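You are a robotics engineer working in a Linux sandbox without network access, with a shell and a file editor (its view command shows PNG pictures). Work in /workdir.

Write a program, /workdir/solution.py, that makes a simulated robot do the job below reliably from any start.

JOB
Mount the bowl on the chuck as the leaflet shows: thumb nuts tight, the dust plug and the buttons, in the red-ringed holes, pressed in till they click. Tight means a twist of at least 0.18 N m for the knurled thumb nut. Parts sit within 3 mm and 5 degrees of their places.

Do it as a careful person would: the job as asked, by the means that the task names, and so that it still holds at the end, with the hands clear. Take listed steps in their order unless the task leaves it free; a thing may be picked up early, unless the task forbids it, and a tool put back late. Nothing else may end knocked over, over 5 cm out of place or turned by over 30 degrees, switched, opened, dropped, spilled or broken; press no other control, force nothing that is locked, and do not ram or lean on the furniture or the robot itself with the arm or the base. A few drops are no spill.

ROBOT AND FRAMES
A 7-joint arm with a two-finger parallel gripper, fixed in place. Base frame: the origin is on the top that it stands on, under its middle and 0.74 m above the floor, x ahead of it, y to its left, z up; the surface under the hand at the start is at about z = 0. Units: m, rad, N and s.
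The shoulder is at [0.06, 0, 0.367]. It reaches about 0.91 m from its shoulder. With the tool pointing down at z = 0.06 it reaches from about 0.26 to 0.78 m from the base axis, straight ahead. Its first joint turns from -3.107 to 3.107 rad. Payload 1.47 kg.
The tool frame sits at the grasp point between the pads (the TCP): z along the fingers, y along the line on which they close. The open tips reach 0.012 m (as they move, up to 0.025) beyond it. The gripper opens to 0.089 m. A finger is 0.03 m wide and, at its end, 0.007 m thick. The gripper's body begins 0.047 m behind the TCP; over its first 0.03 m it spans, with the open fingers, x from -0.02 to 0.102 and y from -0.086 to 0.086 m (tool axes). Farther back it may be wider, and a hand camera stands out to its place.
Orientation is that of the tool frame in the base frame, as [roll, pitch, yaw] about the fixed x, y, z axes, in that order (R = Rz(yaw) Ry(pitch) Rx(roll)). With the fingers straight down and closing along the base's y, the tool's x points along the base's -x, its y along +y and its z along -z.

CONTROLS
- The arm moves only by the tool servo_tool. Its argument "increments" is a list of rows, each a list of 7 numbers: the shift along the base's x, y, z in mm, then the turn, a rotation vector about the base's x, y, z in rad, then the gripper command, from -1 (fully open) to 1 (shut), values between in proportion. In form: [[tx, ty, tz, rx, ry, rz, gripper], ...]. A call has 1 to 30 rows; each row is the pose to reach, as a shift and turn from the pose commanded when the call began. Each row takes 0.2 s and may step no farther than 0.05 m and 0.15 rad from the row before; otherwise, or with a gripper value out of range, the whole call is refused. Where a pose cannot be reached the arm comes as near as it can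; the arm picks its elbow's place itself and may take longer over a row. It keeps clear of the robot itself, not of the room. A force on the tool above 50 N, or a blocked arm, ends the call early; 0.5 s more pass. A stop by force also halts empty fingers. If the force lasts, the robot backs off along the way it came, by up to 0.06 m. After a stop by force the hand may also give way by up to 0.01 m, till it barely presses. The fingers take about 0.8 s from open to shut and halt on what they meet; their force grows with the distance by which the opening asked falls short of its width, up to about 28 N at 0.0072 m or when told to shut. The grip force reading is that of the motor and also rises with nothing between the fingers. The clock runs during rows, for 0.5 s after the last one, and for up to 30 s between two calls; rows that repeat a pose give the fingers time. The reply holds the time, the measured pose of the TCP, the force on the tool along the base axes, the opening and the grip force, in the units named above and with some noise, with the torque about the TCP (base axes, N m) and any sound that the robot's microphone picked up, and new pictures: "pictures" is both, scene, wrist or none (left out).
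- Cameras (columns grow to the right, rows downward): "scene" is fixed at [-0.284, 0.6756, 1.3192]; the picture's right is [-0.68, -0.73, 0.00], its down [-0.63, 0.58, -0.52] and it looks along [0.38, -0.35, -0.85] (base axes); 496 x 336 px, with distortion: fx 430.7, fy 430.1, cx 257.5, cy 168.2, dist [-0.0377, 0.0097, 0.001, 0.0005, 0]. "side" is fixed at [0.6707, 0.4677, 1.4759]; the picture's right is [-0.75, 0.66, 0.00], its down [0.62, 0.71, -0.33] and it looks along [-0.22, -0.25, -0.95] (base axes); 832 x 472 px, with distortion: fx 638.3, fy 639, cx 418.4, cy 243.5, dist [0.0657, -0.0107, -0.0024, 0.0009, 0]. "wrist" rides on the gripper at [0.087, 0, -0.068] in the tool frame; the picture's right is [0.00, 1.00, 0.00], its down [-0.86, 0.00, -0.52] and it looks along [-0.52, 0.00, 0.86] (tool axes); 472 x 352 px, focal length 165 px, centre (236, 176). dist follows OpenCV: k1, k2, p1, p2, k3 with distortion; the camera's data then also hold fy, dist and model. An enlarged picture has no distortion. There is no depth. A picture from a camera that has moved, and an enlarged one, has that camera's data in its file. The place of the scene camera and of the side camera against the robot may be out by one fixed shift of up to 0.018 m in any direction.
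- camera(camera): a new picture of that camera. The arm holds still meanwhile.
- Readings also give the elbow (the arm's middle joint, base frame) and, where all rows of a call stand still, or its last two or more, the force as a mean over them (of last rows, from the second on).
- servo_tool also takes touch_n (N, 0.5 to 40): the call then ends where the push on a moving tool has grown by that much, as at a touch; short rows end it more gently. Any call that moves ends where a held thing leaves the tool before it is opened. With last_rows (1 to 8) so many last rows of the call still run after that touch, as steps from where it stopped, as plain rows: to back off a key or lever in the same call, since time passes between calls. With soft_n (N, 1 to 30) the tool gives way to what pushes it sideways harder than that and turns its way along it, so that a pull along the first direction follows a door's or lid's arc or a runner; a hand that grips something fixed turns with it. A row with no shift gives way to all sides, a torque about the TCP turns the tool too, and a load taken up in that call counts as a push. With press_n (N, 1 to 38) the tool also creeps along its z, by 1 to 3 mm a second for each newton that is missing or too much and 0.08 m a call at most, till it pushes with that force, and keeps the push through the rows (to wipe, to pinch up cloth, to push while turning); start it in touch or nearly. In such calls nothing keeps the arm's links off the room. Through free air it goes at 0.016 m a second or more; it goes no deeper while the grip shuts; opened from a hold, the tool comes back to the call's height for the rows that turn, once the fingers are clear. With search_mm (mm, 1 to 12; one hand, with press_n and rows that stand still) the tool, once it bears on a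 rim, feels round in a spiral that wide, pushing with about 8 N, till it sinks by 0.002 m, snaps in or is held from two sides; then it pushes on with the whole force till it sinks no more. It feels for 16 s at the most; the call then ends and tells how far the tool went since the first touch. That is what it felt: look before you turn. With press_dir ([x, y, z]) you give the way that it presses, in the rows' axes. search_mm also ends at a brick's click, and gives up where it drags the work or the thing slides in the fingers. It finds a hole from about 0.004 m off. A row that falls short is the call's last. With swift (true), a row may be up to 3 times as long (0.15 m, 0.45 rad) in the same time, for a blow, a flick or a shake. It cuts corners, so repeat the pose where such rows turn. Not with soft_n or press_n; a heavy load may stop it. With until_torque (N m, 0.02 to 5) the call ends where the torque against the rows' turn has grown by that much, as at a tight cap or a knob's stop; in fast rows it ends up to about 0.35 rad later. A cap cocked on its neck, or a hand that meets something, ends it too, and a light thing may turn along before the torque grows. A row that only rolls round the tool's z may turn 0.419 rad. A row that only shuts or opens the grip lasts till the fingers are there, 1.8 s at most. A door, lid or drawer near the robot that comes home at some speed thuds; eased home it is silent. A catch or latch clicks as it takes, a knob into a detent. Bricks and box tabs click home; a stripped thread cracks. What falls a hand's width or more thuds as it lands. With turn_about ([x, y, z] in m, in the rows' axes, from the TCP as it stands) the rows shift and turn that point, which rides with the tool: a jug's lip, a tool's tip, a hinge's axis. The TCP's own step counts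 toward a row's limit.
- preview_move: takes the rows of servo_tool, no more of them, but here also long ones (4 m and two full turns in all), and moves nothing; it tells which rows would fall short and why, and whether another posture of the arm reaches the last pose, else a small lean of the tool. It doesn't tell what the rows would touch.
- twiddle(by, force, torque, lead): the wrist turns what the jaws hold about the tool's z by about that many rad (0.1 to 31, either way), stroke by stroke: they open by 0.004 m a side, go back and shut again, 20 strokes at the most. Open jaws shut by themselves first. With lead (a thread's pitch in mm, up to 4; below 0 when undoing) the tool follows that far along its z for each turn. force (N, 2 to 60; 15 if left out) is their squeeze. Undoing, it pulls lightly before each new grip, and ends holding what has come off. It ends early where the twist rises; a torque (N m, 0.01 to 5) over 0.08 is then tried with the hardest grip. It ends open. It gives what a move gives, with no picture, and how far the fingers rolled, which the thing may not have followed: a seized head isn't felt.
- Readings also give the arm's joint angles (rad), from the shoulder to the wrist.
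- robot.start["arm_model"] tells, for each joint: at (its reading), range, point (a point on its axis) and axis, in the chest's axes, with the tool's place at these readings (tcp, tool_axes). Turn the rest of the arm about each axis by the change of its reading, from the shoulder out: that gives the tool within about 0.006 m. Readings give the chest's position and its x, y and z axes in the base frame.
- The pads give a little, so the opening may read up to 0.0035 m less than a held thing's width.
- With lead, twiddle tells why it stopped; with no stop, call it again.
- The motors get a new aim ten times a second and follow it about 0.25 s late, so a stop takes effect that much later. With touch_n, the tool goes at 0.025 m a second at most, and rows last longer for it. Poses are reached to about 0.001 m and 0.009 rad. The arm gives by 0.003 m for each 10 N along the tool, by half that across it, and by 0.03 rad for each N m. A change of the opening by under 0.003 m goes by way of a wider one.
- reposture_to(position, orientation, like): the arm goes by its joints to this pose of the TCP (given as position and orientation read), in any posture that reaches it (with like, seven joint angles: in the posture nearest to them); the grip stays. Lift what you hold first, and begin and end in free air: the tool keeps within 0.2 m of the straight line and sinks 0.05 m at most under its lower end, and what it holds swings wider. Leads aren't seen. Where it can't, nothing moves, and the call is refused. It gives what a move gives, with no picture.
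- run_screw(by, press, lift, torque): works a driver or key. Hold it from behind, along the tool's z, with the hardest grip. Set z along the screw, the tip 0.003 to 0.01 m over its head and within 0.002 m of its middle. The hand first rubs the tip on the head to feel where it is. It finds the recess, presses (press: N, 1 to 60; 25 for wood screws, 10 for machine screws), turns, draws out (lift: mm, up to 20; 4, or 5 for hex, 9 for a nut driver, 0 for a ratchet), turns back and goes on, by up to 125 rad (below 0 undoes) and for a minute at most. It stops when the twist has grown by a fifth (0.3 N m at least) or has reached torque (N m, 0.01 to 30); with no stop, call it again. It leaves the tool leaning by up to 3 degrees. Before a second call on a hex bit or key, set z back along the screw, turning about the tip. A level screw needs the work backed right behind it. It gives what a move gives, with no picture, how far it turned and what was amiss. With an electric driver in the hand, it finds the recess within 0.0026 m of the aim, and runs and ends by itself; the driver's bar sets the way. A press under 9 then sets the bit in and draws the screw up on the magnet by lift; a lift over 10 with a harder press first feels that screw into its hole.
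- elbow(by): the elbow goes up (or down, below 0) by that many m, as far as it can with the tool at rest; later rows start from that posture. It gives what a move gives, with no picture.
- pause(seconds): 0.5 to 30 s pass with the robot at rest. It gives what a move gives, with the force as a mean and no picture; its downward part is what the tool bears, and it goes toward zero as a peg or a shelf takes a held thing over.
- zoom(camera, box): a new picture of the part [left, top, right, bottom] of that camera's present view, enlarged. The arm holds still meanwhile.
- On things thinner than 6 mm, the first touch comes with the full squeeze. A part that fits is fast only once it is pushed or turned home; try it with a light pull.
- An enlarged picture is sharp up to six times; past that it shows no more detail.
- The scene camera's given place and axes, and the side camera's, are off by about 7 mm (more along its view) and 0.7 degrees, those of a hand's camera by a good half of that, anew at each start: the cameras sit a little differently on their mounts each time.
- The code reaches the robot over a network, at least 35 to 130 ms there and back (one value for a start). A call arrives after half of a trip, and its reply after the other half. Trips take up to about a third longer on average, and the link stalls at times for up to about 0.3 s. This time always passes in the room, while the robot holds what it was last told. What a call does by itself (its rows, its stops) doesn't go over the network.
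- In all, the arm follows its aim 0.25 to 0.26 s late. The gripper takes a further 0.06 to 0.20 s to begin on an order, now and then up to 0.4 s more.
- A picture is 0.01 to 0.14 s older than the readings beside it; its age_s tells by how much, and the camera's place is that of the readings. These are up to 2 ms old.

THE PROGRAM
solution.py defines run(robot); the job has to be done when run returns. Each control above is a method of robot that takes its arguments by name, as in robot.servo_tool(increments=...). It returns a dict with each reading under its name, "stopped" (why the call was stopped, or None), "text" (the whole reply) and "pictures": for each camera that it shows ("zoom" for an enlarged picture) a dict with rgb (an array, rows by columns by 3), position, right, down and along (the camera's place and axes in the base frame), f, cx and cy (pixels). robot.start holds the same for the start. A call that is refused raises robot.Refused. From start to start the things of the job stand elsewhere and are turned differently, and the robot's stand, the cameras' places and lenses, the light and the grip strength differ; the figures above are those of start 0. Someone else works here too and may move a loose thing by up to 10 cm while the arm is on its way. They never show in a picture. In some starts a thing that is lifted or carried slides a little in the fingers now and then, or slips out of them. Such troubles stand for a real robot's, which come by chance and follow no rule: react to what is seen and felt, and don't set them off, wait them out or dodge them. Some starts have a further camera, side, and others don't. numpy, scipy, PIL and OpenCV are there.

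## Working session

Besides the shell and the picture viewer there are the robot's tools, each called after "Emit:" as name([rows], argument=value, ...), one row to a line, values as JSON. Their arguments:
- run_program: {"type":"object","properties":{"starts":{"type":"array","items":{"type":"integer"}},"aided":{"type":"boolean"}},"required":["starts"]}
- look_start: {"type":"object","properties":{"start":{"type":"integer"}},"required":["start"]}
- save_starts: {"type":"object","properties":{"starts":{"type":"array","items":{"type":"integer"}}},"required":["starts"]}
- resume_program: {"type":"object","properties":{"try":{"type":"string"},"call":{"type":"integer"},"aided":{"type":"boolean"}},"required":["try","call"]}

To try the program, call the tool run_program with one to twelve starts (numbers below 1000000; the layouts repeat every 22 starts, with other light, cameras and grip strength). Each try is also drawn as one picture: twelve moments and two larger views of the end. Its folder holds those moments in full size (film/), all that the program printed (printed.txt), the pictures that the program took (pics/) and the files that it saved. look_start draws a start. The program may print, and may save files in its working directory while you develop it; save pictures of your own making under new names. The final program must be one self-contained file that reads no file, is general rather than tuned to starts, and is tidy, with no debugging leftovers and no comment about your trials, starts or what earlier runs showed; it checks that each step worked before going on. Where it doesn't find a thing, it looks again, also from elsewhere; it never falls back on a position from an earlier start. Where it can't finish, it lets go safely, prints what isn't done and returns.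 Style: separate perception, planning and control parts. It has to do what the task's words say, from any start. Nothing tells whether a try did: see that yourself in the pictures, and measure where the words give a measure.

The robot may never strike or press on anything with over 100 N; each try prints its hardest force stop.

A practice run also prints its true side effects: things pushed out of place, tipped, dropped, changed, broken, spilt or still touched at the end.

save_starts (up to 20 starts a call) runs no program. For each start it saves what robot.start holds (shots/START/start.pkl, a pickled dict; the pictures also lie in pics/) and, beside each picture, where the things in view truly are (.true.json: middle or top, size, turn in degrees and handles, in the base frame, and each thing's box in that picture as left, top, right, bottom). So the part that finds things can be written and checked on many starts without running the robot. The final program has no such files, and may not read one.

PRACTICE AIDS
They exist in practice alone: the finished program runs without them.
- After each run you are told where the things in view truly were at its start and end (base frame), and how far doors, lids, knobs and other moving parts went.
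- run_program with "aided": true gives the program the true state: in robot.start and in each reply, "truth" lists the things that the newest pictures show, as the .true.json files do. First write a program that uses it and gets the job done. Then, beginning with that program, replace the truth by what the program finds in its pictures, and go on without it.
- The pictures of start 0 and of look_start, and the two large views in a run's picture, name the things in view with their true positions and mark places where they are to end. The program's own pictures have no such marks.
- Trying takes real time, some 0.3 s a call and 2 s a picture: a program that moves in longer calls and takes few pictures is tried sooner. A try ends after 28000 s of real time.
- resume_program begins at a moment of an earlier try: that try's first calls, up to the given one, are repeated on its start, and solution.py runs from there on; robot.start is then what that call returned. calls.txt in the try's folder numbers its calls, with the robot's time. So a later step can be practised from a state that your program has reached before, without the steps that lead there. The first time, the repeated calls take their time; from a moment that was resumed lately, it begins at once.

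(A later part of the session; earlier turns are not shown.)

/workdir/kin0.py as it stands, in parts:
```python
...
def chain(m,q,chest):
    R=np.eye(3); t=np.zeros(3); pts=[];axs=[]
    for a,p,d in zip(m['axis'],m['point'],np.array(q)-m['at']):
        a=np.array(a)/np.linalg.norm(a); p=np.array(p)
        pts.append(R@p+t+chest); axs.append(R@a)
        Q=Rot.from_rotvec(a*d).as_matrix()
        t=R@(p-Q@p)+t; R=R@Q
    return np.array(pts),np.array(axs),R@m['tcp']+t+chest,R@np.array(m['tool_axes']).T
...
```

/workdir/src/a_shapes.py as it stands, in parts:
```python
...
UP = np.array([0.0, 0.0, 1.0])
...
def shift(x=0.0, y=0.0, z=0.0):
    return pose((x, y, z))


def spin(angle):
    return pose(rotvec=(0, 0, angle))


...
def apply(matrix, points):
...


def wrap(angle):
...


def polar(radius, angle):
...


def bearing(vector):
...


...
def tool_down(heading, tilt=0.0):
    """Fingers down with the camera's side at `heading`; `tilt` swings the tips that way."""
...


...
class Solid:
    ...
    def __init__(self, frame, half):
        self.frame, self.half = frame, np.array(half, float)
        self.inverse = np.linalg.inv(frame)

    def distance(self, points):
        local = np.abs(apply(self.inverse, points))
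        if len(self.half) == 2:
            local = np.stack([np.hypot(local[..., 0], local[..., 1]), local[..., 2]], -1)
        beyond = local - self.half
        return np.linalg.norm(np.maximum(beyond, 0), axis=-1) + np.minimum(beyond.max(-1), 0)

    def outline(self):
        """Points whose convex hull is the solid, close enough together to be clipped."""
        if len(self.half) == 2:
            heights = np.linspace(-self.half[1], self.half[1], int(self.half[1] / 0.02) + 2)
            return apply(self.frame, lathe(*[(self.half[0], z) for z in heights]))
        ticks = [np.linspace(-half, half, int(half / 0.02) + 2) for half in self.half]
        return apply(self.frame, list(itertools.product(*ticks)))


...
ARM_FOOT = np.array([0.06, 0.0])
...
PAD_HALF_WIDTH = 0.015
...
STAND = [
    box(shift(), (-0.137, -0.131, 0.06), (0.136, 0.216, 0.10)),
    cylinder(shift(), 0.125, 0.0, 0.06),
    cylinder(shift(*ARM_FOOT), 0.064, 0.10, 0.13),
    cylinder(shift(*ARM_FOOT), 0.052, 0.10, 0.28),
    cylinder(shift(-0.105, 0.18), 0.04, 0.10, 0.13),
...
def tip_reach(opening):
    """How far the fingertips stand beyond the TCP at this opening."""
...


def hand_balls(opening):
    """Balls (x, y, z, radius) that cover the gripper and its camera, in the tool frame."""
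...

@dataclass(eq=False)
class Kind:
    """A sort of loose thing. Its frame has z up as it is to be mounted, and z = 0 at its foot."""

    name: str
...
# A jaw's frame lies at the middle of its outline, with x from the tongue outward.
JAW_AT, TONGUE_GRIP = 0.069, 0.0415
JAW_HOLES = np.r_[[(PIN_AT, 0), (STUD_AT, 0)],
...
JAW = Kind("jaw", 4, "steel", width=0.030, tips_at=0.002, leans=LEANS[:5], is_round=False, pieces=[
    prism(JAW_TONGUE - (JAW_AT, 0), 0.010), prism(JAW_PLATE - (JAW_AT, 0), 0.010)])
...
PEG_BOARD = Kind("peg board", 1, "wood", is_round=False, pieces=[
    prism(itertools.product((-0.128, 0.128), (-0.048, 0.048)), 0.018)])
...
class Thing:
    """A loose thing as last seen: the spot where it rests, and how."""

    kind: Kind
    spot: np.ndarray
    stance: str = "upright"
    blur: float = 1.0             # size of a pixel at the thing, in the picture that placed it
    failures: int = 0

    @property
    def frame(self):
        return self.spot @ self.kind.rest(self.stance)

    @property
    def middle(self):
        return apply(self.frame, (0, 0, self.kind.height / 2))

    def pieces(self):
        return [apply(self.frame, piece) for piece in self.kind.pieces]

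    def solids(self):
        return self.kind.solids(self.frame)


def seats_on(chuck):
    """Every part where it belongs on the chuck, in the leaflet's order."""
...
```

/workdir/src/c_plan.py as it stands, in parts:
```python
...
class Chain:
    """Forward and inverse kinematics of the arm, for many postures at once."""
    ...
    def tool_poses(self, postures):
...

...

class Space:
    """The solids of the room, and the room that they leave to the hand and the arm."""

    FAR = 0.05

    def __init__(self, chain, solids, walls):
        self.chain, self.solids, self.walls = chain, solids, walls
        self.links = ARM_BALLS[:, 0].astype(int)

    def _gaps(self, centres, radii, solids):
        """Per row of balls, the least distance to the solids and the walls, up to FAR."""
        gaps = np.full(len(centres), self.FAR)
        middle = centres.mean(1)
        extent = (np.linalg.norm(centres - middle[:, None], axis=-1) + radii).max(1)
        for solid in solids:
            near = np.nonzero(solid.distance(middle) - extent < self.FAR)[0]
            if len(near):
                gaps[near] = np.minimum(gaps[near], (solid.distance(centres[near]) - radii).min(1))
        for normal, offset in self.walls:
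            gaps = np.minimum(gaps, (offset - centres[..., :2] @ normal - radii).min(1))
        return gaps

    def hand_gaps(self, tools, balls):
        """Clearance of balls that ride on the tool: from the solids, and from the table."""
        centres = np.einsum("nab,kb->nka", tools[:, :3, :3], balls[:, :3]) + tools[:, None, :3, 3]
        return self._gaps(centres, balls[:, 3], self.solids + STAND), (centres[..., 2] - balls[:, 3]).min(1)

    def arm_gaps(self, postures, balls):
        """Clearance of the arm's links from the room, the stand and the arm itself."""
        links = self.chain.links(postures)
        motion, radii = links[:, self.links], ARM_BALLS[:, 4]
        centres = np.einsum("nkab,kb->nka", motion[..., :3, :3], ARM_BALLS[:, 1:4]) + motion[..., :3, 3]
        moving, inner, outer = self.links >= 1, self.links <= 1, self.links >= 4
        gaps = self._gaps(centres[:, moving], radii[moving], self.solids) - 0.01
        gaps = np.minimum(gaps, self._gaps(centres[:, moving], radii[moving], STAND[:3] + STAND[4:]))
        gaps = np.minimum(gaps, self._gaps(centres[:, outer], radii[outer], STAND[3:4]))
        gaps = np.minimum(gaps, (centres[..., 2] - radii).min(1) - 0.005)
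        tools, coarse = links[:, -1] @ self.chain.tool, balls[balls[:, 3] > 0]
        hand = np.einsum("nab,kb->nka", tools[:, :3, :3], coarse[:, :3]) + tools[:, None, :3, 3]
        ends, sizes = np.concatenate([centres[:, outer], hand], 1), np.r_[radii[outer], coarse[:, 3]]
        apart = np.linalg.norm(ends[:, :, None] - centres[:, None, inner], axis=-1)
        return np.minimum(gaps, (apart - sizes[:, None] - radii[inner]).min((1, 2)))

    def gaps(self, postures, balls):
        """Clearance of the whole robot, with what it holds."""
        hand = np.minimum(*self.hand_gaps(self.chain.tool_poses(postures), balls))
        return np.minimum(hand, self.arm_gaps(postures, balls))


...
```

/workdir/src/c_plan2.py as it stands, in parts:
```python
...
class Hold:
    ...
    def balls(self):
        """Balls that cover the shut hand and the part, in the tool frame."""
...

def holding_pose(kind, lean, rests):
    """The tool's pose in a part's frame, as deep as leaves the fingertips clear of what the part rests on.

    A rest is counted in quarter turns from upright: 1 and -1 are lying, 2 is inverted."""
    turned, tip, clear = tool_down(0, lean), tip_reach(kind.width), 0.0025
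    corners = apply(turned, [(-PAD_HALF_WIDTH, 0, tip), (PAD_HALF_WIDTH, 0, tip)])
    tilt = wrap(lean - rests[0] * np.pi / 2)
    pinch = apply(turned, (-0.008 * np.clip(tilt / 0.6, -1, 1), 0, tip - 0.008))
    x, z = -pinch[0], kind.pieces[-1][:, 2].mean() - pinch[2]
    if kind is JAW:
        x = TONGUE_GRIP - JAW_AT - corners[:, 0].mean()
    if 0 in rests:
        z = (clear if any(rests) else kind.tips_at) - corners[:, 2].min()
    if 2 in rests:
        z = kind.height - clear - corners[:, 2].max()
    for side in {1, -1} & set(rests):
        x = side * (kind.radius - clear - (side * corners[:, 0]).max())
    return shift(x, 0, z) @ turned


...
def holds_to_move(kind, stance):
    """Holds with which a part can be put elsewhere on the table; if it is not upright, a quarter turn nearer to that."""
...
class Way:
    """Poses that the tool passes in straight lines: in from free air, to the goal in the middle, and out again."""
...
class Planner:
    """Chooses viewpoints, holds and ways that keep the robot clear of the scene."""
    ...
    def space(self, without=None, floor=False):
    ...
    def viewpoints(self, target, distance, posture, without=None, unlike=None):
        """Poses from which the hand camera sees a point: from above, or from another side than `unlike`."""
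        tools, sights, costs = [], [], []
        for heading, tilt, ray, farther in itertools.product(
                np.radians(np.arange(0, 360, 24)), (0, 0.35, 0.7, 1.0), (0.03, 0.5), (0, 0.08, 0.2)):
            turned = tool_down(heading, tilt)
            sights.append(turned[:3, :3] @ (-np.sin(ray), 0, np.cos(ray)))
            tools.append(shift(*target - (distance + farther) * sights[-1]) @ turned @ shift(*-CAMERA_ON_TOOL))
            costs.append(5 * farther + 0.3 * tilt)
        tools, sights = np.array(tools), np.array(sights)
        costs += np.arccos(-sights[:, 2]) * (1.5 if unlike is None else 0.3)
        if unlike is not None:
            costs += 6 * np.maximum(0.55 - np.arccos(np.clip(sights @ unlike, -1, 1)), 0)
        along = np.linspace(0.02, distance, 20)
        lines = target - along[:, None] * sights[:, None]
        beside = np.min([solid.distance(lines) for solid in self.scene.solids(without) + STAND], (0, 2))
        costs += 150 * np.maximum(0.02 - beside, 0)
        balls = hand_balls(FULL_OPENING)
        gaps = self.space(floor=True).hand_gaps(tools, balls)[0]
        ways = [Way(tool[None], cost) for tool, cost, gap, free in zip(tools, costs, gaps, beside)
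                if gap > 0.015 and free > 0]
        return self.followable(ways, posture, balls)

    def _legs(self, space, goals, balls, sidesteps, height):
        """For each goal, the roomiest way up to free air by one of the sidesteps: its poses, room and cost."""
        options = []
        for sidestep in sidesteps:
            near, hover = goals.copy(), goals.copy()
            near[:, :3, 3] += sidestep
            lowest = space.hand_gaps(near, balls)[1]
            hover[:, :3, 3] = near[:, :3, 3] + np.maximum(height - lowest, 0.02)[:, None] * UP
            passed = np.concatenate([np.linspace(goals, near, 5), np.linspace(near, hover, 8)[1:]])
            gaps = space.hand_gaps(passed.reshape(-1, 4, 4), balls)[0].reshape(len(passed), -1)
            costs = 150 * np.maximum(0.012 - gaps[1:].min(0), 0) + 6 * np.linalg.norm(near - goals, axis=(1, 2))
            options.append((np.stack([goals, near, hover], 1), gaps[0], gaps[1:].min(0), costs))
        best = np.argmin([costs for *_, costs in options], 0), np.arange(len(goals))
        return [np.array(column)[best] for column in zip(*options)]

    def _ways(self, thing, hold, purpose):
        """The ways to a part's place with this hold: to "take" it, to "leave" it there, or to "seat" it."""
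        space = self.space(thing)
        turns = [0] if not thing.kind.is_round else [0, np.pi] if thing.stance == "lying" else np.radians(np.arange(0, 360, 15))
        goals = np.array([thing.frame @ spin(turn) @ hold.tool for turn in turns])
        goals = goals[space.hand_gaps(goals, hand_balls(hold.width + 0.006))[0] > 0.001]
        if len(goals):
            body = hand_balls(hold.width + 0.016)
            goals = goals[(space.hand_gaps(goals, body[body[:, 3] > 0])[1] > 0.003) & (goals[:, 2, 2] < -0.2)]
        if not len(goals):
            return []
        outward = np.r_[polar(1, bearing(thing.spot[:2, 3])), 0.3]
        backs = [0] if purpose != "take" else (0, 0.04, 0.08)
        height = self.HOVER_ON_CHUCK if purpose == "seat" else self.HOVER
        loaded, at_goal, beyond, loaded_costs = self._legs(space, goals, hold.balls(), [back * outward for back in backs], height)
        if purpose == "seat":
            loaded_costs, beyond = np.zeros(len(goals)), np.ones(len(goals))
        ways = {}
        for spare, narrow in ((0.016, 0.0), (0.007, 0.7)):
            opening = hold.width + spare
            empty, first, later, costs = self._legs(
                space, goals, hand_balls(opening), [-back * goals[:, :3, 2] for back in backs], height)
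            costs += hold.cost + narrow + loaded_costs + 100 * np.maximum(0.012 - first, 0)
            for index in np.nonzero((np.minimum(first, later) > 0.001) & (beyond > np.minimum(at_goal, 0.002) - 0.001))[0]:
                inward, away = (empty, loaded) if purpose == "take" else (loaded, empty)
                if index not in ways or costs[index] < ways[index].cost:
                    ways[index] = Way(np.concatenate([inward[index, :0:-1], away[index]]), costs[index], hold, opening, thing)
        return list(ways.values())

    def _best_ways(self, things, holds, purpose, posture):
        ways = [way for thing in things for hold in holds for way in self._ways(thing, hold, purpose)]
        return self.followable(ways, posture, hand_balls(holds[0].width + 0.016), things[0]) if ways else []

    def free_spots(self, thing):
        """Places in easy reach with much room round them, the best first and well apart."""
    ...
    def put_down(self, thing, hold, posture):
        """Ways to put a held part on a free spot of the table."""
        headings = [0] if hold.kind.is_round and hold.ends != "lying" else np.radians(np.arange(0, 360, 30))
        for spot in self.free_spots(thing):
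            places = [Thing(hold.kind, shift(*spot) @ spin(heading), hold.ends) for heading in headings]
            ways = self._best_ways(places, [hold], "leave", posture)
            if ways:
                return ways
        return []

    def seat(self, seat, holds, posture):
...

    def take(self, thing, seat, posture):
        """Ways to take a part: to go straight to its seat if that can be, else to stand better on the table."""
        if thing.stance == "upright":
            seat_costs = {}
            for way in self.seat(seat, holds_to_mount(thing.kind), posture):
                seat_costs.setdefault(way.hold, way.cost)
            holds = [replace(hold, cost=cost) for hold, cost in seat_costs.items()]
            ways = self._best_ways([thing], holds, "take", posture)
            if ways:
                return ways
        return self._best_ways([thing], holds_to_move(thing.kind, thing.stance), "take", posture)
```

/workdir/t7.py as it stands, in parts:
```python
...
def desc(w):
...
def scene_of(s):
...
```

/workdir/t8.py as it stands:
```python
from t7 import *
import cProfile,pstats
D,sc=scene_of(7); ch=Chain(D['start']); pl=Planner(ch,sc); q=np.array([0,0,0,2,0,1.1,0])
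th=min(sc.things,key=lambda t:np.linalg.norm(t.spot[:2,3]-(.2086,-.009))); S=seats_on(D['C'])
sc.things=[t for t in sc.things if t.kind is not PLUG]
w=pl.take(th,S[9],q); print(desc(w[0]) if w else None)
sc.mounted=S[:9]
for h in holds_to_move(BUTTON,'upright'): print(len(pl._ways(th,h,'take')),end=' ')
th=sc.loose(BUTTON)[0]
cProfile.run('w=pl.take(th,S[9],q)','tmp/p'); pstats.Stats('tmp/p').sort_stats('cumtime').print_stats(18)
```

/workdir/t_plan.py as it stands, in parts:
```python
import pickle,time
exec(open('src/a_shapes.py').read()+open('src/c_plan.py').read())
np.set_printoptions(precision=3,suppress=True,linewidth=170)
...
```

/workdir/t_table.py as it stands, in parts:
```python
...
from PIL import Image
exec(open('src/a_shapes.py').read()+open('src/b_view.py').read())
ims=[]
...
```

```bash
cd /workdir && python - <<'EOF'
p='src/a_shapes.py'; s=open(p).read()
old=s[s.index("    def distance(self, points):"):s.index("    def outline(self):")]
new='''    def distance(self, points):
        x, y, z = np.abs(self.inverse[:3, :3] @ np.reshape(points, (-1, 3)).T + self.inverse[:3, 3:])
        local = (x, y, z) if len(self.half) == 3 else (np.sqrt(x * x + y * y), z)
        beyond = np.array(local) - self.half[:, None]
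        distance = np.sqrt((np.maximum(beyond, 0) ** 2).sum(0)) + np.minimum(beyond.max(0), 0)
        return distance.reshape(np.shape(points)[:-1])

'''
s=s.replace(old,new); open(p,'w').write(s)
p='src/c_plan.py'; s=open(p).read()
s=s.replace("FAR = 0.05","FAR = 0.03")
s=s.replace('''        centres = np.einsum("nab,kb->nka", tools[:, :3, :3], balls[:, :3]) + tools[:, None, :3, 3]
        return self._gaps(centres, balls[:, 3], self.solids + STAND), (centres[..., 2] - balls[:, 3]).min(1)
''','''        return self._gaps(carried(tools, balls), balls[:, 3], self.solids + STAND), lowest(tools, balls)
''')
s=s.replace('''        hand = np.einsum("nab,kb->nka", tools[:, :3, :3], coarse[:, :3]) + tools[:, None, :3, 3]
        ends, sizes = np.concatenate([centres[:, outer], hand], 1),''','''        ends, sizes = np.concatenate([centres[:, outer], carried(tools, coarse)], 1),''')
s=s.replace('''class Space:''','''def carried(tools, balls):
    """The centres of balls that ride on the tool, for each of its poses."""
    return balls[:, :3] @ tools[:, :3, :3].transpose(0, 2, 1) + tools[:, None, :3, 3]


def lowest(tools, balls):
    return (carried(tools, balls)[..., 2] - balls[:, 3]).min(1)


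class Space:''')
s=s.replace('''        """Clearance of balls that ride on the tool: from the solids, and from the table."""
        return self._gaps(carried(tools, balls), balls[:, 3], self.solids + STAND), lowest(tools, balls)
''','''        """Clearance of balls that ride on the tool from all but the table."""
        return self._gaps(carried(tools, balls), balls[:, 3], self.solids + STAND)
''')
s=s.replace('''        hand = np.minimum(*self.hand_gaps(self.chain.tool_poses(postures), balls))
        return np.minimum(hand, self.arm_gaps(postures, balls))''','''        tools = self.chain.tool_poses(postures)
        return np.min([self.hand_gaps(tools, balls), lowest(tools, balls), self.arm_gaps(postures, balls)], 0)''')
s=s.replace('''        middle = centres.mean(1)
        extent = (np.linalg.norm(centres - middle[:, None], axis=-1) + radii).max(1)
        for solid in solids:
            near = np.nonzero(solid.distance(middle) - extent < self.FAR)[0]
''','''        middle = centres.mean(1)
        extent = (np.sqrt(((centres - middle[:, None]) ** 2) @ np.ones(3)) + radii).max(1) + self.FAR
        bottom = (centres[..., 2] - radii).min(1) - self.FAR
        for solid in solids:
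            near = np.nonzero((solid.distance(middle) < extent) & (solid.top > bottom))[0]
''')
open(p,'w').write(s)
p='src/a_shapes.py'; s=open(p).read()
s=s.replace('''        self.inverse = np.linalg.inv(frame)
''','''        self.inverse = np.linalg.inv(frame)
        self.top = frame[2, 3] + np.abs(frame[2, :3]) @ (half if len(half) == 3 else (half[0], *half))
''')
open(p,'w').write(s)
p='src/c_plan2.py'; s=open(p).read()
s=s.replace("hand_gaps(tools, balls)[0]","hand_gaps(tools, balls)")
s=s.replace('''            lowest = space.hand_gaps(near, balls)[1]
            hover[:, :3, 3] = near[:, :3, 3] + np.maximum(height - lowest, 0.02)[:, None] * UP''','''            hover[:, :3, 3] = near[:, :3, 3] + np.maximum(height - lowest(near, balls), 0.02)[:, None] * UP''')
s=s.replace("balls)[0].reshape(len(passed), -1)","balls).reshape(len(passed), -1)")
s=s.replace('''        goals = goals[space.hand_gaps(goals, hand_balls(hold.width + 0.006))[0] > 0.001]
        if len(goals):
            body = hand_balls(hold.width + 0.016)
            goals = goals[(space.hand_gaps(goals, body[body[:, 3] > 0])[1] > 0.003) & (goals[:, 2, 2] < -0.2)]
''','''        hand = hand_balls(hold.width + 0.007)
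        goals = goals[(space.hand_gaps(goals, hand) > 0.001) & (lowest(goals, hand[hand[:, 3] > 0]) > 0.003)
                      & (goals[:, 2, 2] < -0.2)]
''')
open(p,'w').write(s)
EOF
python t8.py | cut -c1-150 | head -22;  (time python t7.py 1 2 4 5 6 > tmp/a.txt) 2>&1 | grep real & python t7.py 10 12 14 16 > tmp/b.txt; wait; cat tmp/a.txt tmp/b.txt | grep -v 'seat ends' | grep -v 'ends seated cost [0-4]' 
```

```text
ends seated cost 4.5 tilt 0.35 open 16 side 0/0 q [-0.1  0.3  0.4  2.6  2.8 -0.7  0. ]
0 0 0 0 0 0 0 0 Tue Dec 22 19:52:10 2026    tmp/p

         305912 function calls in 1.407 seconds

   Ordered by: cumulative time
   List reduced from 205 to 18 due to restriction <18>

   ncalls  tottime  percall  cumtime  percall filename:lineno(function)
        1    0.000    0.000    1.407    1.407 {built-in method builtins.exec}
        1    0.000    0.000    1.407    1.407 <string>:1(<module>)
        1    0.000    0.000    1.407    1.407 <string>:1112(take)
        2    0.001    0.000    1.406    0.703 <string>:1078(_best_ways)
       12    0.003    0.000    0.775    0.065 <string>:1050(_ways)
      114    0.154    0.001    0.750    0.007 <string>:773(_gaps)
       84    0.000    0.000    0.707    0.008 <string>:787(hand_gaps)
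       36    0.005    0.000    0.693    0.019 <string>:1036(_legs)
        1    0.000    0.000    0.682    0.682 <string>:1109(seat)
        2    0.004    0.002    0.630    0.315 <string>:987(followable)
     7691    0.396    0.000    0.515    0.000 <string>:86(distance)
       16    0.087    0.005    0.357    0.022 <string>:707(solve)
       10    0.057    0.006    0.242    0.024 <string>:791(arm_gaps)
real	3m35.596s
start 1 [1, 4, 4, 8, 1, 1] [ 0.3305 -0.0787]
   thumb nut upright [ 0.4649 -0.0148] ends upright cost 7.0 tilt 0.50 open 16 side 80/84 q [ 0.2  0.5 -0.1  2.  -0.3  1.1  2.7]
      put [0.46 0.2 ] ends upright cost 5.2 tilt 0.50 open 16 side 0/0 q [ 0.3  0.5  0.1  1.9  0.3  1.1 -2.7]
   button upright [ 0.3488 -0.2192] ends seated cost 5.7 tilt 0.35 open 16 side 80/42 q [-0.8  0.3  0.   2.3  0.2  0.9 -2.8]
  last dt 3.2
start 2 [1, 4, 4, 8, 1, 1] [ 0.2794 -0.1807]
   button inverted [ 0.188  -0.3279] ends lying cost 2.6 tilt -0.27 open 7 side 0/0 q [-1.1  0.  -0.1  2.8  0.8  0.3  1.4]
      put [ 0.02 -0.44] ends lying cost 2.1 tilt 1.35 open 16 side 0/0 q [-2.1  1.2  0.1  1.1  0.6  2.  -2.6]
   button lying [ 0.02 -0.44] ends upright cost 1.0 tilt -0.22 open 16 side 0/0 q [-1.6  0.2 -0.1  2.4 -0.5  0.4 -1.7]
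      put [ 0.02 -0.44] ends upright cost 1.6 tilt 1.30 open 16 side 0/0 q [-2.1  1.2  0.1  1.2  0.6  2.  -2.7]
  last dt 2.8
start 4 [1, 4, 4, 8, 1, 1] [0.3305 0.0692]
   jaw upright [0.1895 0.2211] ends seated cost 5.8 tilt 0.00 open 16 side 80/84 q [ 1.1 -0.3  0.   3.   0.   0.4  1.2]
   button upright [ 0.1434 -0.0948] ends seated cost 9.6 tilt 0.50 open 16 side 40/42 q [-0.6  0.4  0.3  2.6  2.8 -0.8  0. ]
   button lying [ 0.4431 -0.0281] ends upright cost 1.7 tilt -0.22 open 16 side 80/42 q [-0.2  0.3  0.   2.3  0.2  0.7  0.5]
      put [ 0.5  -0.08] ends upright cost 2.2 tilt 1.30 open 16 side 0/0 q [-0.6  1.3  0.2  1.   0.4  2.  -2.6]
  last dt 2.7
start 5 [1, 4, 4, 8, 1, 1] [ 0.3286 -0.0301]
   button lying [ 0.3153 -0.3047] ends upright cost 2.6 tilt -0.22 open 16 side 80/0 q [-0.7  0.3 -0.   2.3 -0.3  0.7 -0.7]
      put [ 0.1  -0.44] ends upright cost 1.6 tilt 1.30 open 16 side 0/0 q [-1.8  1.1 -0.1  1.4  0.8  1.9 -2.7]
   button lying [ 0.274  -0.1665] ends upright cost 3.8 tilt -0.30 open 16 side 80/84 q [-0.8 -0.1 -0.1  2.8  0.5  0.6  0.7]
      put [ 0.1  -0.44] ends upright cost 1.3 tilt 1.22 open 16 side 0/0 q [-2.   1.   0.1  1.5  0.6  1.7 -2.6]
  last dt 1.8
start 6 [1, 4, 4, 8, 1, 1] [0.3295 0.1689]
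   thumb nut upright [0.4186 0.0485] ends upright cost 6.3 tilt 0.70 open 16 side 40/42 q [-0.4  0.5  0.2  2.1  0.3  1.2 -2.7]
      put [0.26 0.4 ] ends upright cost 5.6 tilt 0.70 open 16 side 0/0 q [ 0.8  0.7  0.1  1.8  0.3  1.3 -2.7]
  NO WAY thumb nut upright [0.1499 0.0317]
   thumb nut upright [0.4585 0.2334] ends upright cost 7.9 tilt 0.50 open 16 side 80/84 q [ 0.1  0.8  0.5  1.5 -0.2  1.4 -2.8]
      put [0.28 0.4 ] ends upright cost 5.3 tilt 0.50 open 16 side 0/0 q [ 0.9  0.5  0.   1.9  0.3  1.1 -2.7]
  NO WAY button upright [0.2715 0.0387]
   button inverted [ 0.3456 -0.0287] ends lying cost 0.4 tilt -0.35 open 16 side 0/0 q [-0.1  0.1 -0.   2.5 -0.   0.8 -0. ]
      put [ 0.36 -0.34] ends lying cost 2.3 tilt 1.27 open 16 side 0/0 q [ 0.5 -1.3 -2.   2.5  0.7  0.2 -2.5]
   button lying [ 0.36 -0.34] ends upright cost 0.6 tilt -0.22 open 16 side 0/0 q [-0.7  0.4 -0.1  2.1 -0.2  0.8 -0.6]
      put [ 0.36 -0.34] ends upright cost 1.2 tilt 1.30 open 16 side 0/0 q [-0.3  1.1 -0.2  1.3 -0.6  1.8  2.6]
  last dt 1.9
start 10 [1, 3, 4, 8, 1, 1] [0.2289 0.3307]
  none jaw
   thumb nut upright [0.3227 0.4722] ends seated cost 7.5 tilt 0.00 open 7 side 80/0 q [ 1.1  0.5  0.   2.  -0.   0.7  0. ]
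   button inverted [0.3522 0.4528] ends lying cost 0.7 tilt -0.27 open 16 side 0/0 q [ 1.   0.7 -0.   1.5 -0.   1.1 -0. ]
      put [0.04 0.46] ends lying cost 2.6 tilt 1.35 open 16 side 0/0 q [ 1.8  1.   0.4  1.7 -1.2  1.8  2.8]
   button lying [0.04 0.46] ends lying cost 4.9 tilt -0.05 open 16 side 0/0 q [ 1.6  0.3  0.   2.3 -0.1  0.5 -1.4]
      put [0.04 0.46] ends lying cost 4.9 tilt -0.05 open 16 side 0/0 q [1.6 0.3 0.  2.2 0.  0.6 0. ]
   button lying [0.04 0.46] ends upright cost 1.1 tilt -0.30 open 16 side 0/0 q [ 1.4  0.3  0.1  2.5 -0.4  0.1 -2.8]
      put [0.04 0.46] ends upright cost 1.8 tilt 1.22 open 16 side 0/0 q [ 1.8  1.   0.4  1.5 -1.   1.9  2.8]
   button inverted [0.3891 0.3092] ends lying cost 0.6 tilt -0.27 open 16 side 0/0 q [0.6 0.4 0.1 2.1 0.2 0.9 0.5]
      put [0.04 0.46] ends lying cost 2.6 tilt 1.35 open 16 side 0/0 q [ 1.8  1.   0.4  1.7 -1.2  1.8  2.8]
   button lying [0.04 0.46] ends lying cost 4.9 tilt -0.05 open 16 side 0/0 q [ 1.6  0.3  0.   2.3 -0.1  0.5 -1.4]
      put [0.04 0.46] ends lying cost 4.9 tilt -0.05 open 16 side 0/0 q [1.6 0.3 0.  2.2 0.  0.6 0. ]
   button lying [0.04 0.46] ends upright cost 1.1 tilt -0.30 open 16 side 0/0 q [ 1.4  0.3  0.1  2.5 -0.4  0.1 -2.8]
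      put [0.04 0.46] ends upright cost 1.8 tilt 1.22 open 16 side 0/0 q [ 1.8  1.   0.4  1.5 -1.   1.9  2.8]
  last dt 2.6
start 12 [1, 4, 4, 8, 1, 1] [0.2547 0.2112]
   jaw upright [-0.1509  0.2444] ends seated cost 6.3 tilt 0.00 open 16 side 0/42 q [ 1.5  0.7  1.1  2.2  2.2 -0.8 -2.4]
  NO WAY thumb nut upright [0.209  0.0826]
   button lying [0.3084 0.0556] ends lying cost 6.7 tilt -0.35 open 16 side 40/0 q [ 0.  -0.  -0.   2.8  0.4  0.7  0.5]
      put [0.5 0.1] ends lying cost 4.8 tilt -0.35 open 16 side 0/0 q [0.2 0.5 0.  1.9 0.1 1.  0.2]
   button lying [0.5 0.1] ends upright cost 0.7 tilt -0.22 open 16 side 0/0 q [ 0.2  0.2 -0.   2.5 -0.2  0.2 -2.7]
      put [0.5 0.1] ends upright cost 1.2 tilt 1.30 open 16 side 0/0 q [ 0.7  1.1 -0.1  1.3 -0.7  1.9  2.6]
   button upright [0.1558 0.0154] ends seated cost 7.7 tilt -0.35 open 16 side 40/42 q [ 0.9  0.3 -0.9  2.7 -2.8 -0.6  2.8]
  last dt 2.6
start 14 [1, 4, 4, 8, 1, 1] [0.3305 0.3303]
  NO WAY jaw upright [0.0745 0.2744]
   thumb nut upright [0.4145 0.4557] ends upright cost 6.4 tilt -0.30 open 16 side 80/42 q [ 0.9  0.9 -0.   1.2 -0.   1.3 -0.1]
      put [0.12 0.44] ends upright cost 5.1 tilt -0.30 open 16 side 0/0 q [1.4 0.4 0.  2.  0.  1.  0.1]
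   thumb nut upright [0.3735 0.6198] ends upright cost 10.6 tilt 1.05 open 7 side 40/84 q [ 0.4  1.   0.6  1.6  1.   0.7 -2.2]
      put [0.12 0.44] ends upright cost 6.5 tilt 1.05 open 16 side 0/0 q [ 1.8  0.7  0.1  1.9 -0.9  1.4  2.7]
   bowl upright [0.7001 0.5457] ends upright cost 5.6 tilt 0.70 open 16 side 0/0 q [ 0.7  1.3  0.1  0.9  0.   0.3 -0.2]
      put [0.52 0.  ] ends upright cost 5.3 tilt 0.70 open 16 side 0/0 q [-0.   0.2  0.   2.8  0.  -0.5 -0. ]
  last dt 6.7
start 16 [1, 4, 4, 8, 1, 1] [ 0.2805 -0.0306]
   thumb nut upright [0.4261 0.0342] ends seated cost 7.2 tilt 0.00 open 16 side 80/42 q [ 0.1  0.1  0.   2.6 -0.   0.4  0.1]
   thumb nut upright [ 0.0691 -0.2628] ends seated cost 5.1 tilt 0.00 open 16 side 0/0 q [-1.5 -0.2  0.   3.  -0.   0.4  0. ]
   button upright [ 0.1296 -0.1431] ends seated cost 6.0 tilt -0.35 open 16 side 40/42 q [-1.2 -0.3 -0.   3.   0.1  0.8  0.1]
  last dt 3.1/workdir/t7.py:5: RuntimeWarning: invalid value encountered in arccos
  g=w.poses[len(w.poses)//2]; return 'ends %s cost %.1f tilt %.2f open %.0f side %.0f/%.0f q %s'%(w.hold.ends,w.cost,np.arccos(-g[2,2])*np.sign(g[2,0]),(w.opening-w.hold.width)*1e3,1e3*np.linalg.norm(w.poses[1]-g),1e3*np.linalg.norm(w.poses[3]-g),np.round(w.posture,1))
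```

```bash
cd /workdir && python - <<'EOF'
p='src/c_plan2.py'; s=open(p).read()
old=s[s.index("    def _legs("):s.index("    def _best_ways(")]
new='''    def _legs(self, space, goals, balls, sidesteps, height):
        """For each goal, the roomiest way up to free air by one of the sidesteps.

        Gives the ways' poses, their room at the goal and at their tightest, and their costs."""
        options = []
        for sidestep in sidesteps:
            near, hover = goals.copy(), goals.copy()
            near[:, :3, 3] += sidestep
            hover[:, :3, 3] = near[:, :3, 3] + np.maximum(height - lowest(near, balls), 0.005)[:, None] * UP
            passed = np.concatenate([np.linspace(goals, near, 7), np.linspace(near, hover, 6)[1:]])
            gaps = space.hand_gaps(passed.reshape(-1, 4, 4), balls).reshape(len(passed), -1)
            costs = 200 * np.maximum(0.012 - gaps.min(0), 0) + 10 * np.linalg.norm((near - goals)[:, :2, 3], axis=1)
            options.append((np.stack([goals, near, hover], 1), gaps[0], gaps.min(0), costs))
        best = np.argmin([costs for *_, costs in options], 0), np.arange(len(goals))
        return [np.array(column)[best] for column in zip(*options)]

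    def _ways(self, thing, hold, purpose):
        """The ways to a part's place with this hold: to "take" it, to "leave" it there, or to "seat" it."""
        space = self.space(thing)
        turns = [0] if not thing.kind.is_round else [0, np.pi] if thing.stance == "lying" else np.radians(np.arange(0, 360, 15))
        goals = np.array([thing.frame @ spin(turn) @ hold.tool for turn in turns])
        hand = hand_balls(hold.width + 0.007)
        goals = goals[(space.hand_gaps(goals, hand) > 0.001) & (lowest(goals, hand[hand[:, 3] > 0]) > 0.003)
                      & (goals[:, 2, 2] < -0.2)]
        if not len(goals):
            return []
        outward = np.r_[polar(1, bearing(thing.spot[:2, 3])), 0.3]
        backs = (0.04, 0.08) if purpose == "take" else ()
        height = self.HOVER_ON_CHUCK if purpose == "seat" else self.HOVER
        loaded, at_goal, tightest, loaded_costs = self._legs(
            space, goals, hold.balls(), [0.04 * UP] + [back * outward for back in backs], height)
        can_carry = tightest > np.minimum(at_goal, 0.002) - 0.001
        if purpose == "seat":
            loaded_costs, can_carry = 0, True
        ways = {}
        for spare, narrow in ((0.016, 0.0), (0.007, 0.7)):
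            opening = hold.width + spare
            empty, _, tightest, costs = self._legs(
                space, goals, hand_balls(opening), [0.04 * UP] + [-back * goals[:, :3, 2] for back in backs], height)
            costs += hold.cost + narrow + 0.3 * loaded_costs
            inward, away = (empty, loaded) if purpose == "take" else (loaded, empty)
            for index in np.nonzero((tightest > 0.001) & can_carry)[0]:
                if index not in ways or costs[index] < ways[index].cost:
                    ways[index] = Way(np.concatenate([inward[index, :0:-1], away[index]]), costs[index], hold, opening, thing)
        return list(ways.values())

'''
s=s.replace(old,new)
s=s.replace('''        headings = [0] if hold.kind.is_round and hold.ends != "lying" else np.radians(np.arange(0, 360, 30))
        for spot in self.free_spots(thing):
            places = [Thing(hold.kind, shift(*spot) @ spin(heading), hold.ends) for heading in headings]
''','''        turns = [0] if hold.kind.is_round and hold.ends != "lying" else np.radians(np.arange(-125, 126, 25))
        for spot in self.free_spots(thing):
            outward = shift(*spot) @ spin(bearing(spot[:2] - ARM_FOOT))
            places = [Thing(hold.kind, outward @ spin(turn), hold.ends) for turn in turns]
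''')
open(p,'w').write(s)
EOF
cat > t8.py <<'EOF'
from t7 import *
q=np.array([0,0,0,2,0,1.1,0])
for s,xy,k in((6,(.15,.03),5),(6,(.27,.04),9),(12,(.209,.08),5),(14,(.0745,.274),1)):
    D,sc=scene_of(s); ch=Chain(D['start']); pl=Planner(ch,sc)
    th=min(sc.things,key=lambda t:np.linalg.norm(t.spot[:2,3]-xy)); S=seats_on(D['C'])
    print(s,th.kind.name,th.spot[:2,3],np.degrees(bearing(th.spot[:,0])))
    for mode in (0,1):
        if mode: sc.things=[t for t in sc.things if t is th or t.kind is PEG_BOARD]
        w=pl.take(th,S[k],q); print('  ',desc(w[0]) if w else None, [len(pl._ways(th,h,'take')) for h in holds_to_move(th.kind,'upright')])
    if th.kind is JAW:
        for h in holds_to_move(JAW,'upright'):
            g=(th.frame@h.tool)[None]; b=hand_balls(.037); c=carried(g,b)[0]; d=STAND[0].distance(c)-b[:,3]; print(g[0,:3,3],d.min(),b[d.argmin()])
EOF
python t8.py 2>&1 | cut -c1-200
```

```text
6 thumb nut [0.1499 0.0317] 0.0
   ends upright cost 8.5 tilt 0.70 open 16 side 40/42 q [-1.1 -0.7  1.6  2.8  0.7  1.3  2.6] [1, 0, 0, 0, 2, 3, 1, 1]
   ends upright cost 8.5 tilt 0.70 open 16 side 40/42 q [-1.1 -0.7  1.6  2.8  0.7  1.3  2.6] [1, 0, 0, 0, 2, 3, 1, 1]
6 button [0.2715 0.0387] 0.0
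   ends seated cost 4.2 tilt 0.20 open 16 side 40/40 q [ 0.5 -0.3 -0.3  3.  -0.4  0.6  2.7] [7, 1, 8, 8, 10, 7, 5, 4]
   ends seated cost 4.2 tilt 0.20 open 16 side 40/40 q [ 0.5 -0.3 -0.3  3.  -0.4  0.6  2.7] [7, 1, 8, 8, 10, 7, 5, 4]
12 thumb nut [0.209  0.0826] 0.0
   None [0, 0, 0, 0, 0, 0, 0, 0]
   None [0, 0, 0, 0, 0, 0, 0, 0]
14 jaw [0.0745 0.2744] 170.7639437268411
   None [0, 0, 0, 0, 0, 0, 0, 0, 0, 0]
   None [0, 0, 0, 0, 0, 0, 0, 0, 0, 0]
[0.1017 0.27   0.0268] -0.007939480278233699 [ 0.     -0.0465 -0.0397  0.016 ]
[0.1065 0.2692 0.0293] -0.009996134572011026 [ 0.     -0.0465 -0.0397  0.016 ]
[0.0968 0.2707 0.0293] -0.005882825984456372 [ 0.     -0.0465 -0.0397  0.016 ]
[0.11   0.2686 0.0304] -0.011489209092479177 [ 0.     -0.0465 -0.0397  0.016 ]
[0.0933 0.2713 0.0304] -0.00438975146398822 [ 0.     -0.0465 -0.0397  0.016 ]
[0.1017 0.27   0.0268] -0.007939480278233699 [ 0.      0.0465 -0.0397  0.016 ]
[0.0968 0.2707 0.0293] -0.005882825984456372 [ 0.      0.0465 -0.0397  0.016 ]
[0.1065 0.2692 0.0293] -0.009996134572011026 [ 0.      0.0465 -0.0397  0.016 ]
[0.0933 0.2713 0.0304] -0.00438975146398822 [ 0.      0.0465 -0.0397  0.016 ]
[0.11   0.2686 0.0304] -0.011489209092479177 [ 0.      0.0465 -0.0397  0.016 ]
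```

Emit:
look_start(start=14)

```text
clock: 0.0
position: [0.1732, 0.4561, 0.3621]
orientation: [3.142, 0.0, 3.142]
force: [-0.8, 1.2, 0.4]
moment: [0.02, 0.0, 0.0]
grip_width: 0.0887
grip_force: 0.0
joint angles: [1.216, -0.021, 0.11, 1.962, 0.002, 1.199, -1.815]
elbow: [0.0701, 0.0431, 0.6612]
chest position: [-0.0001, -0.0001, 0.3668]
chest axes: [[1.0, 0.0, 0.0], [0.0, 1.0, 0.0], [0.0, 0.0, 1.0]]
pictures: runs/018_start14/pics/000_scene.png, runs/018_start14/pics/000_wrist.png, runs/018_start14/pics/000_side.png
```

View /workdir/runs/018_start14/pics/000_side.png

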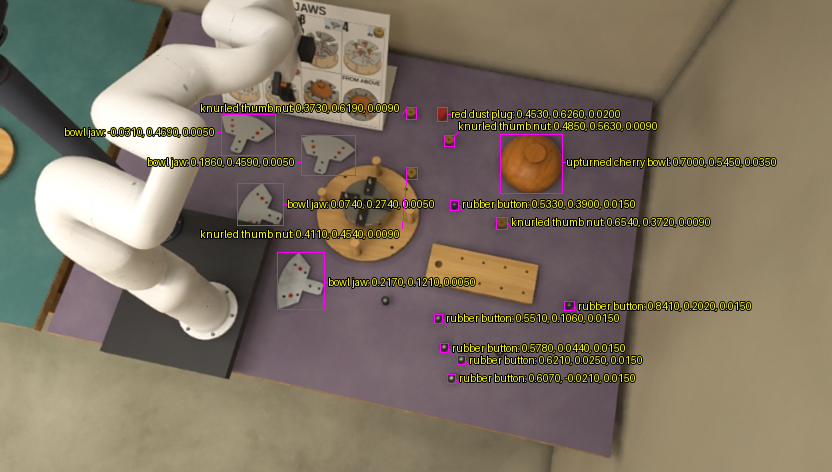

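```bash
cd /workdir && python - <<'EOF'
p='src/c_plan2.py'; s=open(p).read()
old=s[s.index("def holding_pose("):s.index("@dataclass(eq=False)\nclass Way:")]
new='''def holding_pose(kind, width, lean, rests):
    """The tool's pose in a part's frame, as deep as leaves the fingertips clear of what the part rests on.

    Rests, the present one first, count in quarter turns from upright: 1 and -1 are lying, 2 is inverted."""
    turned, tip = tool_down(0, lean), tip_reach(width)
    corners = apply(turned, [(-PAD_HALF_WIDTH, 0, tip), (PAD_HALF_WIDTH, 0, tip)])
    tilt = wrap(lean - rests[0] * np.pi / 2)
    pinch = apply(turned, (-0.008 * np.clip(tilt / 0.6, -1, 1) * kind.is_round, 0, tip - 0.008))
    x, z = -pinch[0], kind.pieces[-1][:, 2].mean() - pinch[2]
    if 0 in rests:
        z = (TIP_CLEARANCE if any(rests) else kind.tips_at) - corners[:, 2].min()
    if 2 in rests:
        z = kind.height - TIP_CLEARANCE - corners[:, 2].max()
    for side in {1, -1} & set(rests):
        x = side * (kind.radius - TIP_CLEARANCE - (side * corners[:, 0]).max())
    return shift(x, 0, z) @ turned


def holds_to_mount(kind):
    """Holds on an upright part with which it can go to its seat. A jaw is held by its tongue."""
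    sites = [(TONGUE_SITE, 0), (TONGUE_SITE @ spin(np.pi), 1.5)] if kind is JAW else [(shift(), 0)]
    return [Hold(kind, site @ holding_pose(kind, kind.width, lean, [0]), kind.width, cost + 2 * abs(lean))
            for site, cost in sites for lean in kind.leans]


def holds_to_turn(kind, stance):
    """Holds with which a fallen part can be put down a quarter turn nearer to upright."""
    if stance == "upright":
        return []
    ends, steep, flat = ("upright", [1, 0], [-1, 0]) if stance == "lying" else ("lying", [2, 1], [2, -1])
    return [Hold(kind, holding_pose(kind, kind.width, tilt + rest * np.pi / 2, rests), kind.width, cost, ends)
            for tilt in (-0.27, -0.35) for rests, rest, cost in ((steep, steep[0], 0), (flat, flat[1], 1.5))]


def holds_to_move(kind, stance):
    """Holds with which a part can be put elsewhere on the table as it stands."""
    if kind is JAW:
        return [replace(hold, cost=4 + hold.cost / 3, ends=stance) for hold in holds_to_mount(kind)] + [
            Hold(kind, site @ holding_pose(kind, WING_WIDTH, lean, [0]), WING_WIDTH, 5 + 2 * abs(lean), stance)
            for site in WING_SITES for lean in (0, 0.25, -0.25)]
    holds = []
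    for rest in {"upright": [0], "lying": [1, -1], "inverted": [2]}[stance]:
        for tilt in (-0.3, 0, 0.25, 0.5, 0.7, 0.9, 1.05, 1.2):
            tool = holding_pose(kind, kind.width, tilt + rest * np.pi / 2, [rest])
            for off in (0, 0.008, -0.008) if abs(tilt) < 0.4 and kind.topples else (0,):
                aside = shift(z=off) if stance == "lying" else shift(off)
                holds.append(Hold(kind, aside @ tool, kind.width, 4 + abs(tilt) + 60 * abs(off), stance))
    if stance == "lying":
        middle = apply(kind.rest(stance), (0, 0, kind.height / 2))
        endwise = shift(middle[0], 0, tip_reach(kind.height) + TIP_CLEARANCE) @ tool_down(np.pi / 2)
        holds.append(Hold(kind, np.linalg.inv(kind.rest(stance)) @ endwise, kind.height, 6, stance))
    return holds


'''
s=s.replace(old,new)
s=s.replace('''

@dataclass(eq=False)
class Hold:''','''

TIP_CLEARANCE = 0.0025
TONGUE_SITE = shift(0.0415 - JAW_AT)
WING_WIDTH = 0.061
WING_SITES = [shift(0.0905 - JAW_AT, y) @ spin(turn) for y in (-0.033, 0.033) for turn in (np.pi / 2, -np.pi / 2)]


@dataclass(eq=False)
class Hold:''')
old=s[s.index("    def take(self"):]
new='''    def take(self, thing, seat, posture):
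        """Ways to take a part: straight to its seat if that is easy, else to stand better on the table."""
        holds = holds_to_turn(thing.kind, thing.stance)
        if seat is not None and thing.stance == "upright":
            costs = {}
            for way in self.seat(seat, holds_to_mount(thing.kind), posture):
                costs.setdefault(way.hold, way.cost)
            holds = [replace(hold, cost=cost - min(costs.values())) for hold, cost in costs.items()]
        ways = self._best_ways([thing], holds, "take", posture)
        if not ways or (ways[0].cost > 5 and not thing.moves):
            ways += self._best_ways([thing], holds_to_move(thing.kind, thing.stance), "take", posture)
        return sorted(ways, key=lambda way: way.cost)
'''
s=s.replace(old,new); open(p,'w').write(s)
p='src/a_shapes.py'; s=open(p).read()
s=s.replace("JAW_AT, TONGUE_GRIP = 0.069, 0.0415","JAW_AT = 0.069").replace("    failures: int = 0\n","    failures: int = 0\n    moves: int = 0                # how often it was put elsewhere without being turned\n")
open(p,'w').write(s)
EOF
sed -i 's/np.arccos(-g\[2,2\])/np.arccos(min(1,-g[2,2]))/' t7.py; python t8.py 2>&1 | cut -c1-200 | head -14
```

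```text
6 thumb nut [0.1499 0.0317] 0.0
   ends upright cost 8.5 tilt 0.70 open 16 side 40/42 q [-1.1 -0.7  1.6  2.8  0.7  1.3  2.6] [1, 1, 0, 0, 0, 0, 0, 0, 0, 0, 2, 3, 1, 1]
   ends upright cost 8.5 tilt 0.70 open 16 side 40/42 q [-1.1 -0.7  1.6  2.8  0.7  1.3  2.6] [1, 1, 0, 0, 0, 0, 0, 0, 0, 0, 2, 3, 1, 1]
6 button [0.2715 0.0387] 0.0
   ends seated cost 3.2 tilt 0.20 open 16 side 40/40 q [ 0.5 -0.3 -0.3  3.  -0.4  0.6  2.7] [7, 6, 4, 1, 4, 3, 8, 9, 8, 8, 10, 7, 5, 4]
   ends seated cost 3.2 tilt 0.20 open 16 side 40/40 q [ 0.5 -0.3 -0.3  3.  -0.4  0.6  2.7] [7, 6, 4, 1, 4, 3, 8, 9, 8, 8, 10, 7, 5, 4]
12 thumb nut [0.209  0.0826] 0.0
   ends upright cost 9.5 tilt 0.25 open 16 side 40/40 q [ 0.6  0.1  0.2  2.7  2.8 -0.5 -0.4] [0, 0, 0, 0, 0, 0, 0, 1, 0, 0, 0, 0, 0, 0]
   ends upright cost 9.5 tilt 0.25 open 16 side 40/40 q [ 0.6  0.1  0.2  2.7  2.8 -0.5 -0.4] [0, 0, 0, 0, 0, 0, 0, 1, 0, 0, 0, 0, 0, 0]
14 jaw [0.0745 0.2744] 170.7639437268411
   ends upright cost 6.0 tilt 0.00 open 16 side 40/42 q [ 1.6 -0.  -0.   2.8  0.   0.3  0.2] [0, 0, 0, 0, 0, 0, 0, 0, 0, 0, 0, 1, 0, 1, 1, 1, 0, 0, 0, 0, 0, 1]
   ends upright cost 6.0 tilt 0.00 open 16 side 40/42 q [ 1.6 -0.  -0.   2.8  0.   0.3  0.2] [0, 0, 0, 0, 0, 0, 0, 0, 0, 0, 0, 1, 0, 1, 1, 1, 0, 0, 0, 0, 0, 1]
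[0.1017 0.27   0.0268] -0.007939480278233699 [ 0.     -0.0465 -0.0397  0.016 ]
[0.1049 0.2694 0.0293] -0.009741039397980142 [ 0.     -0.0465 -0.0397  0.016 ]
```

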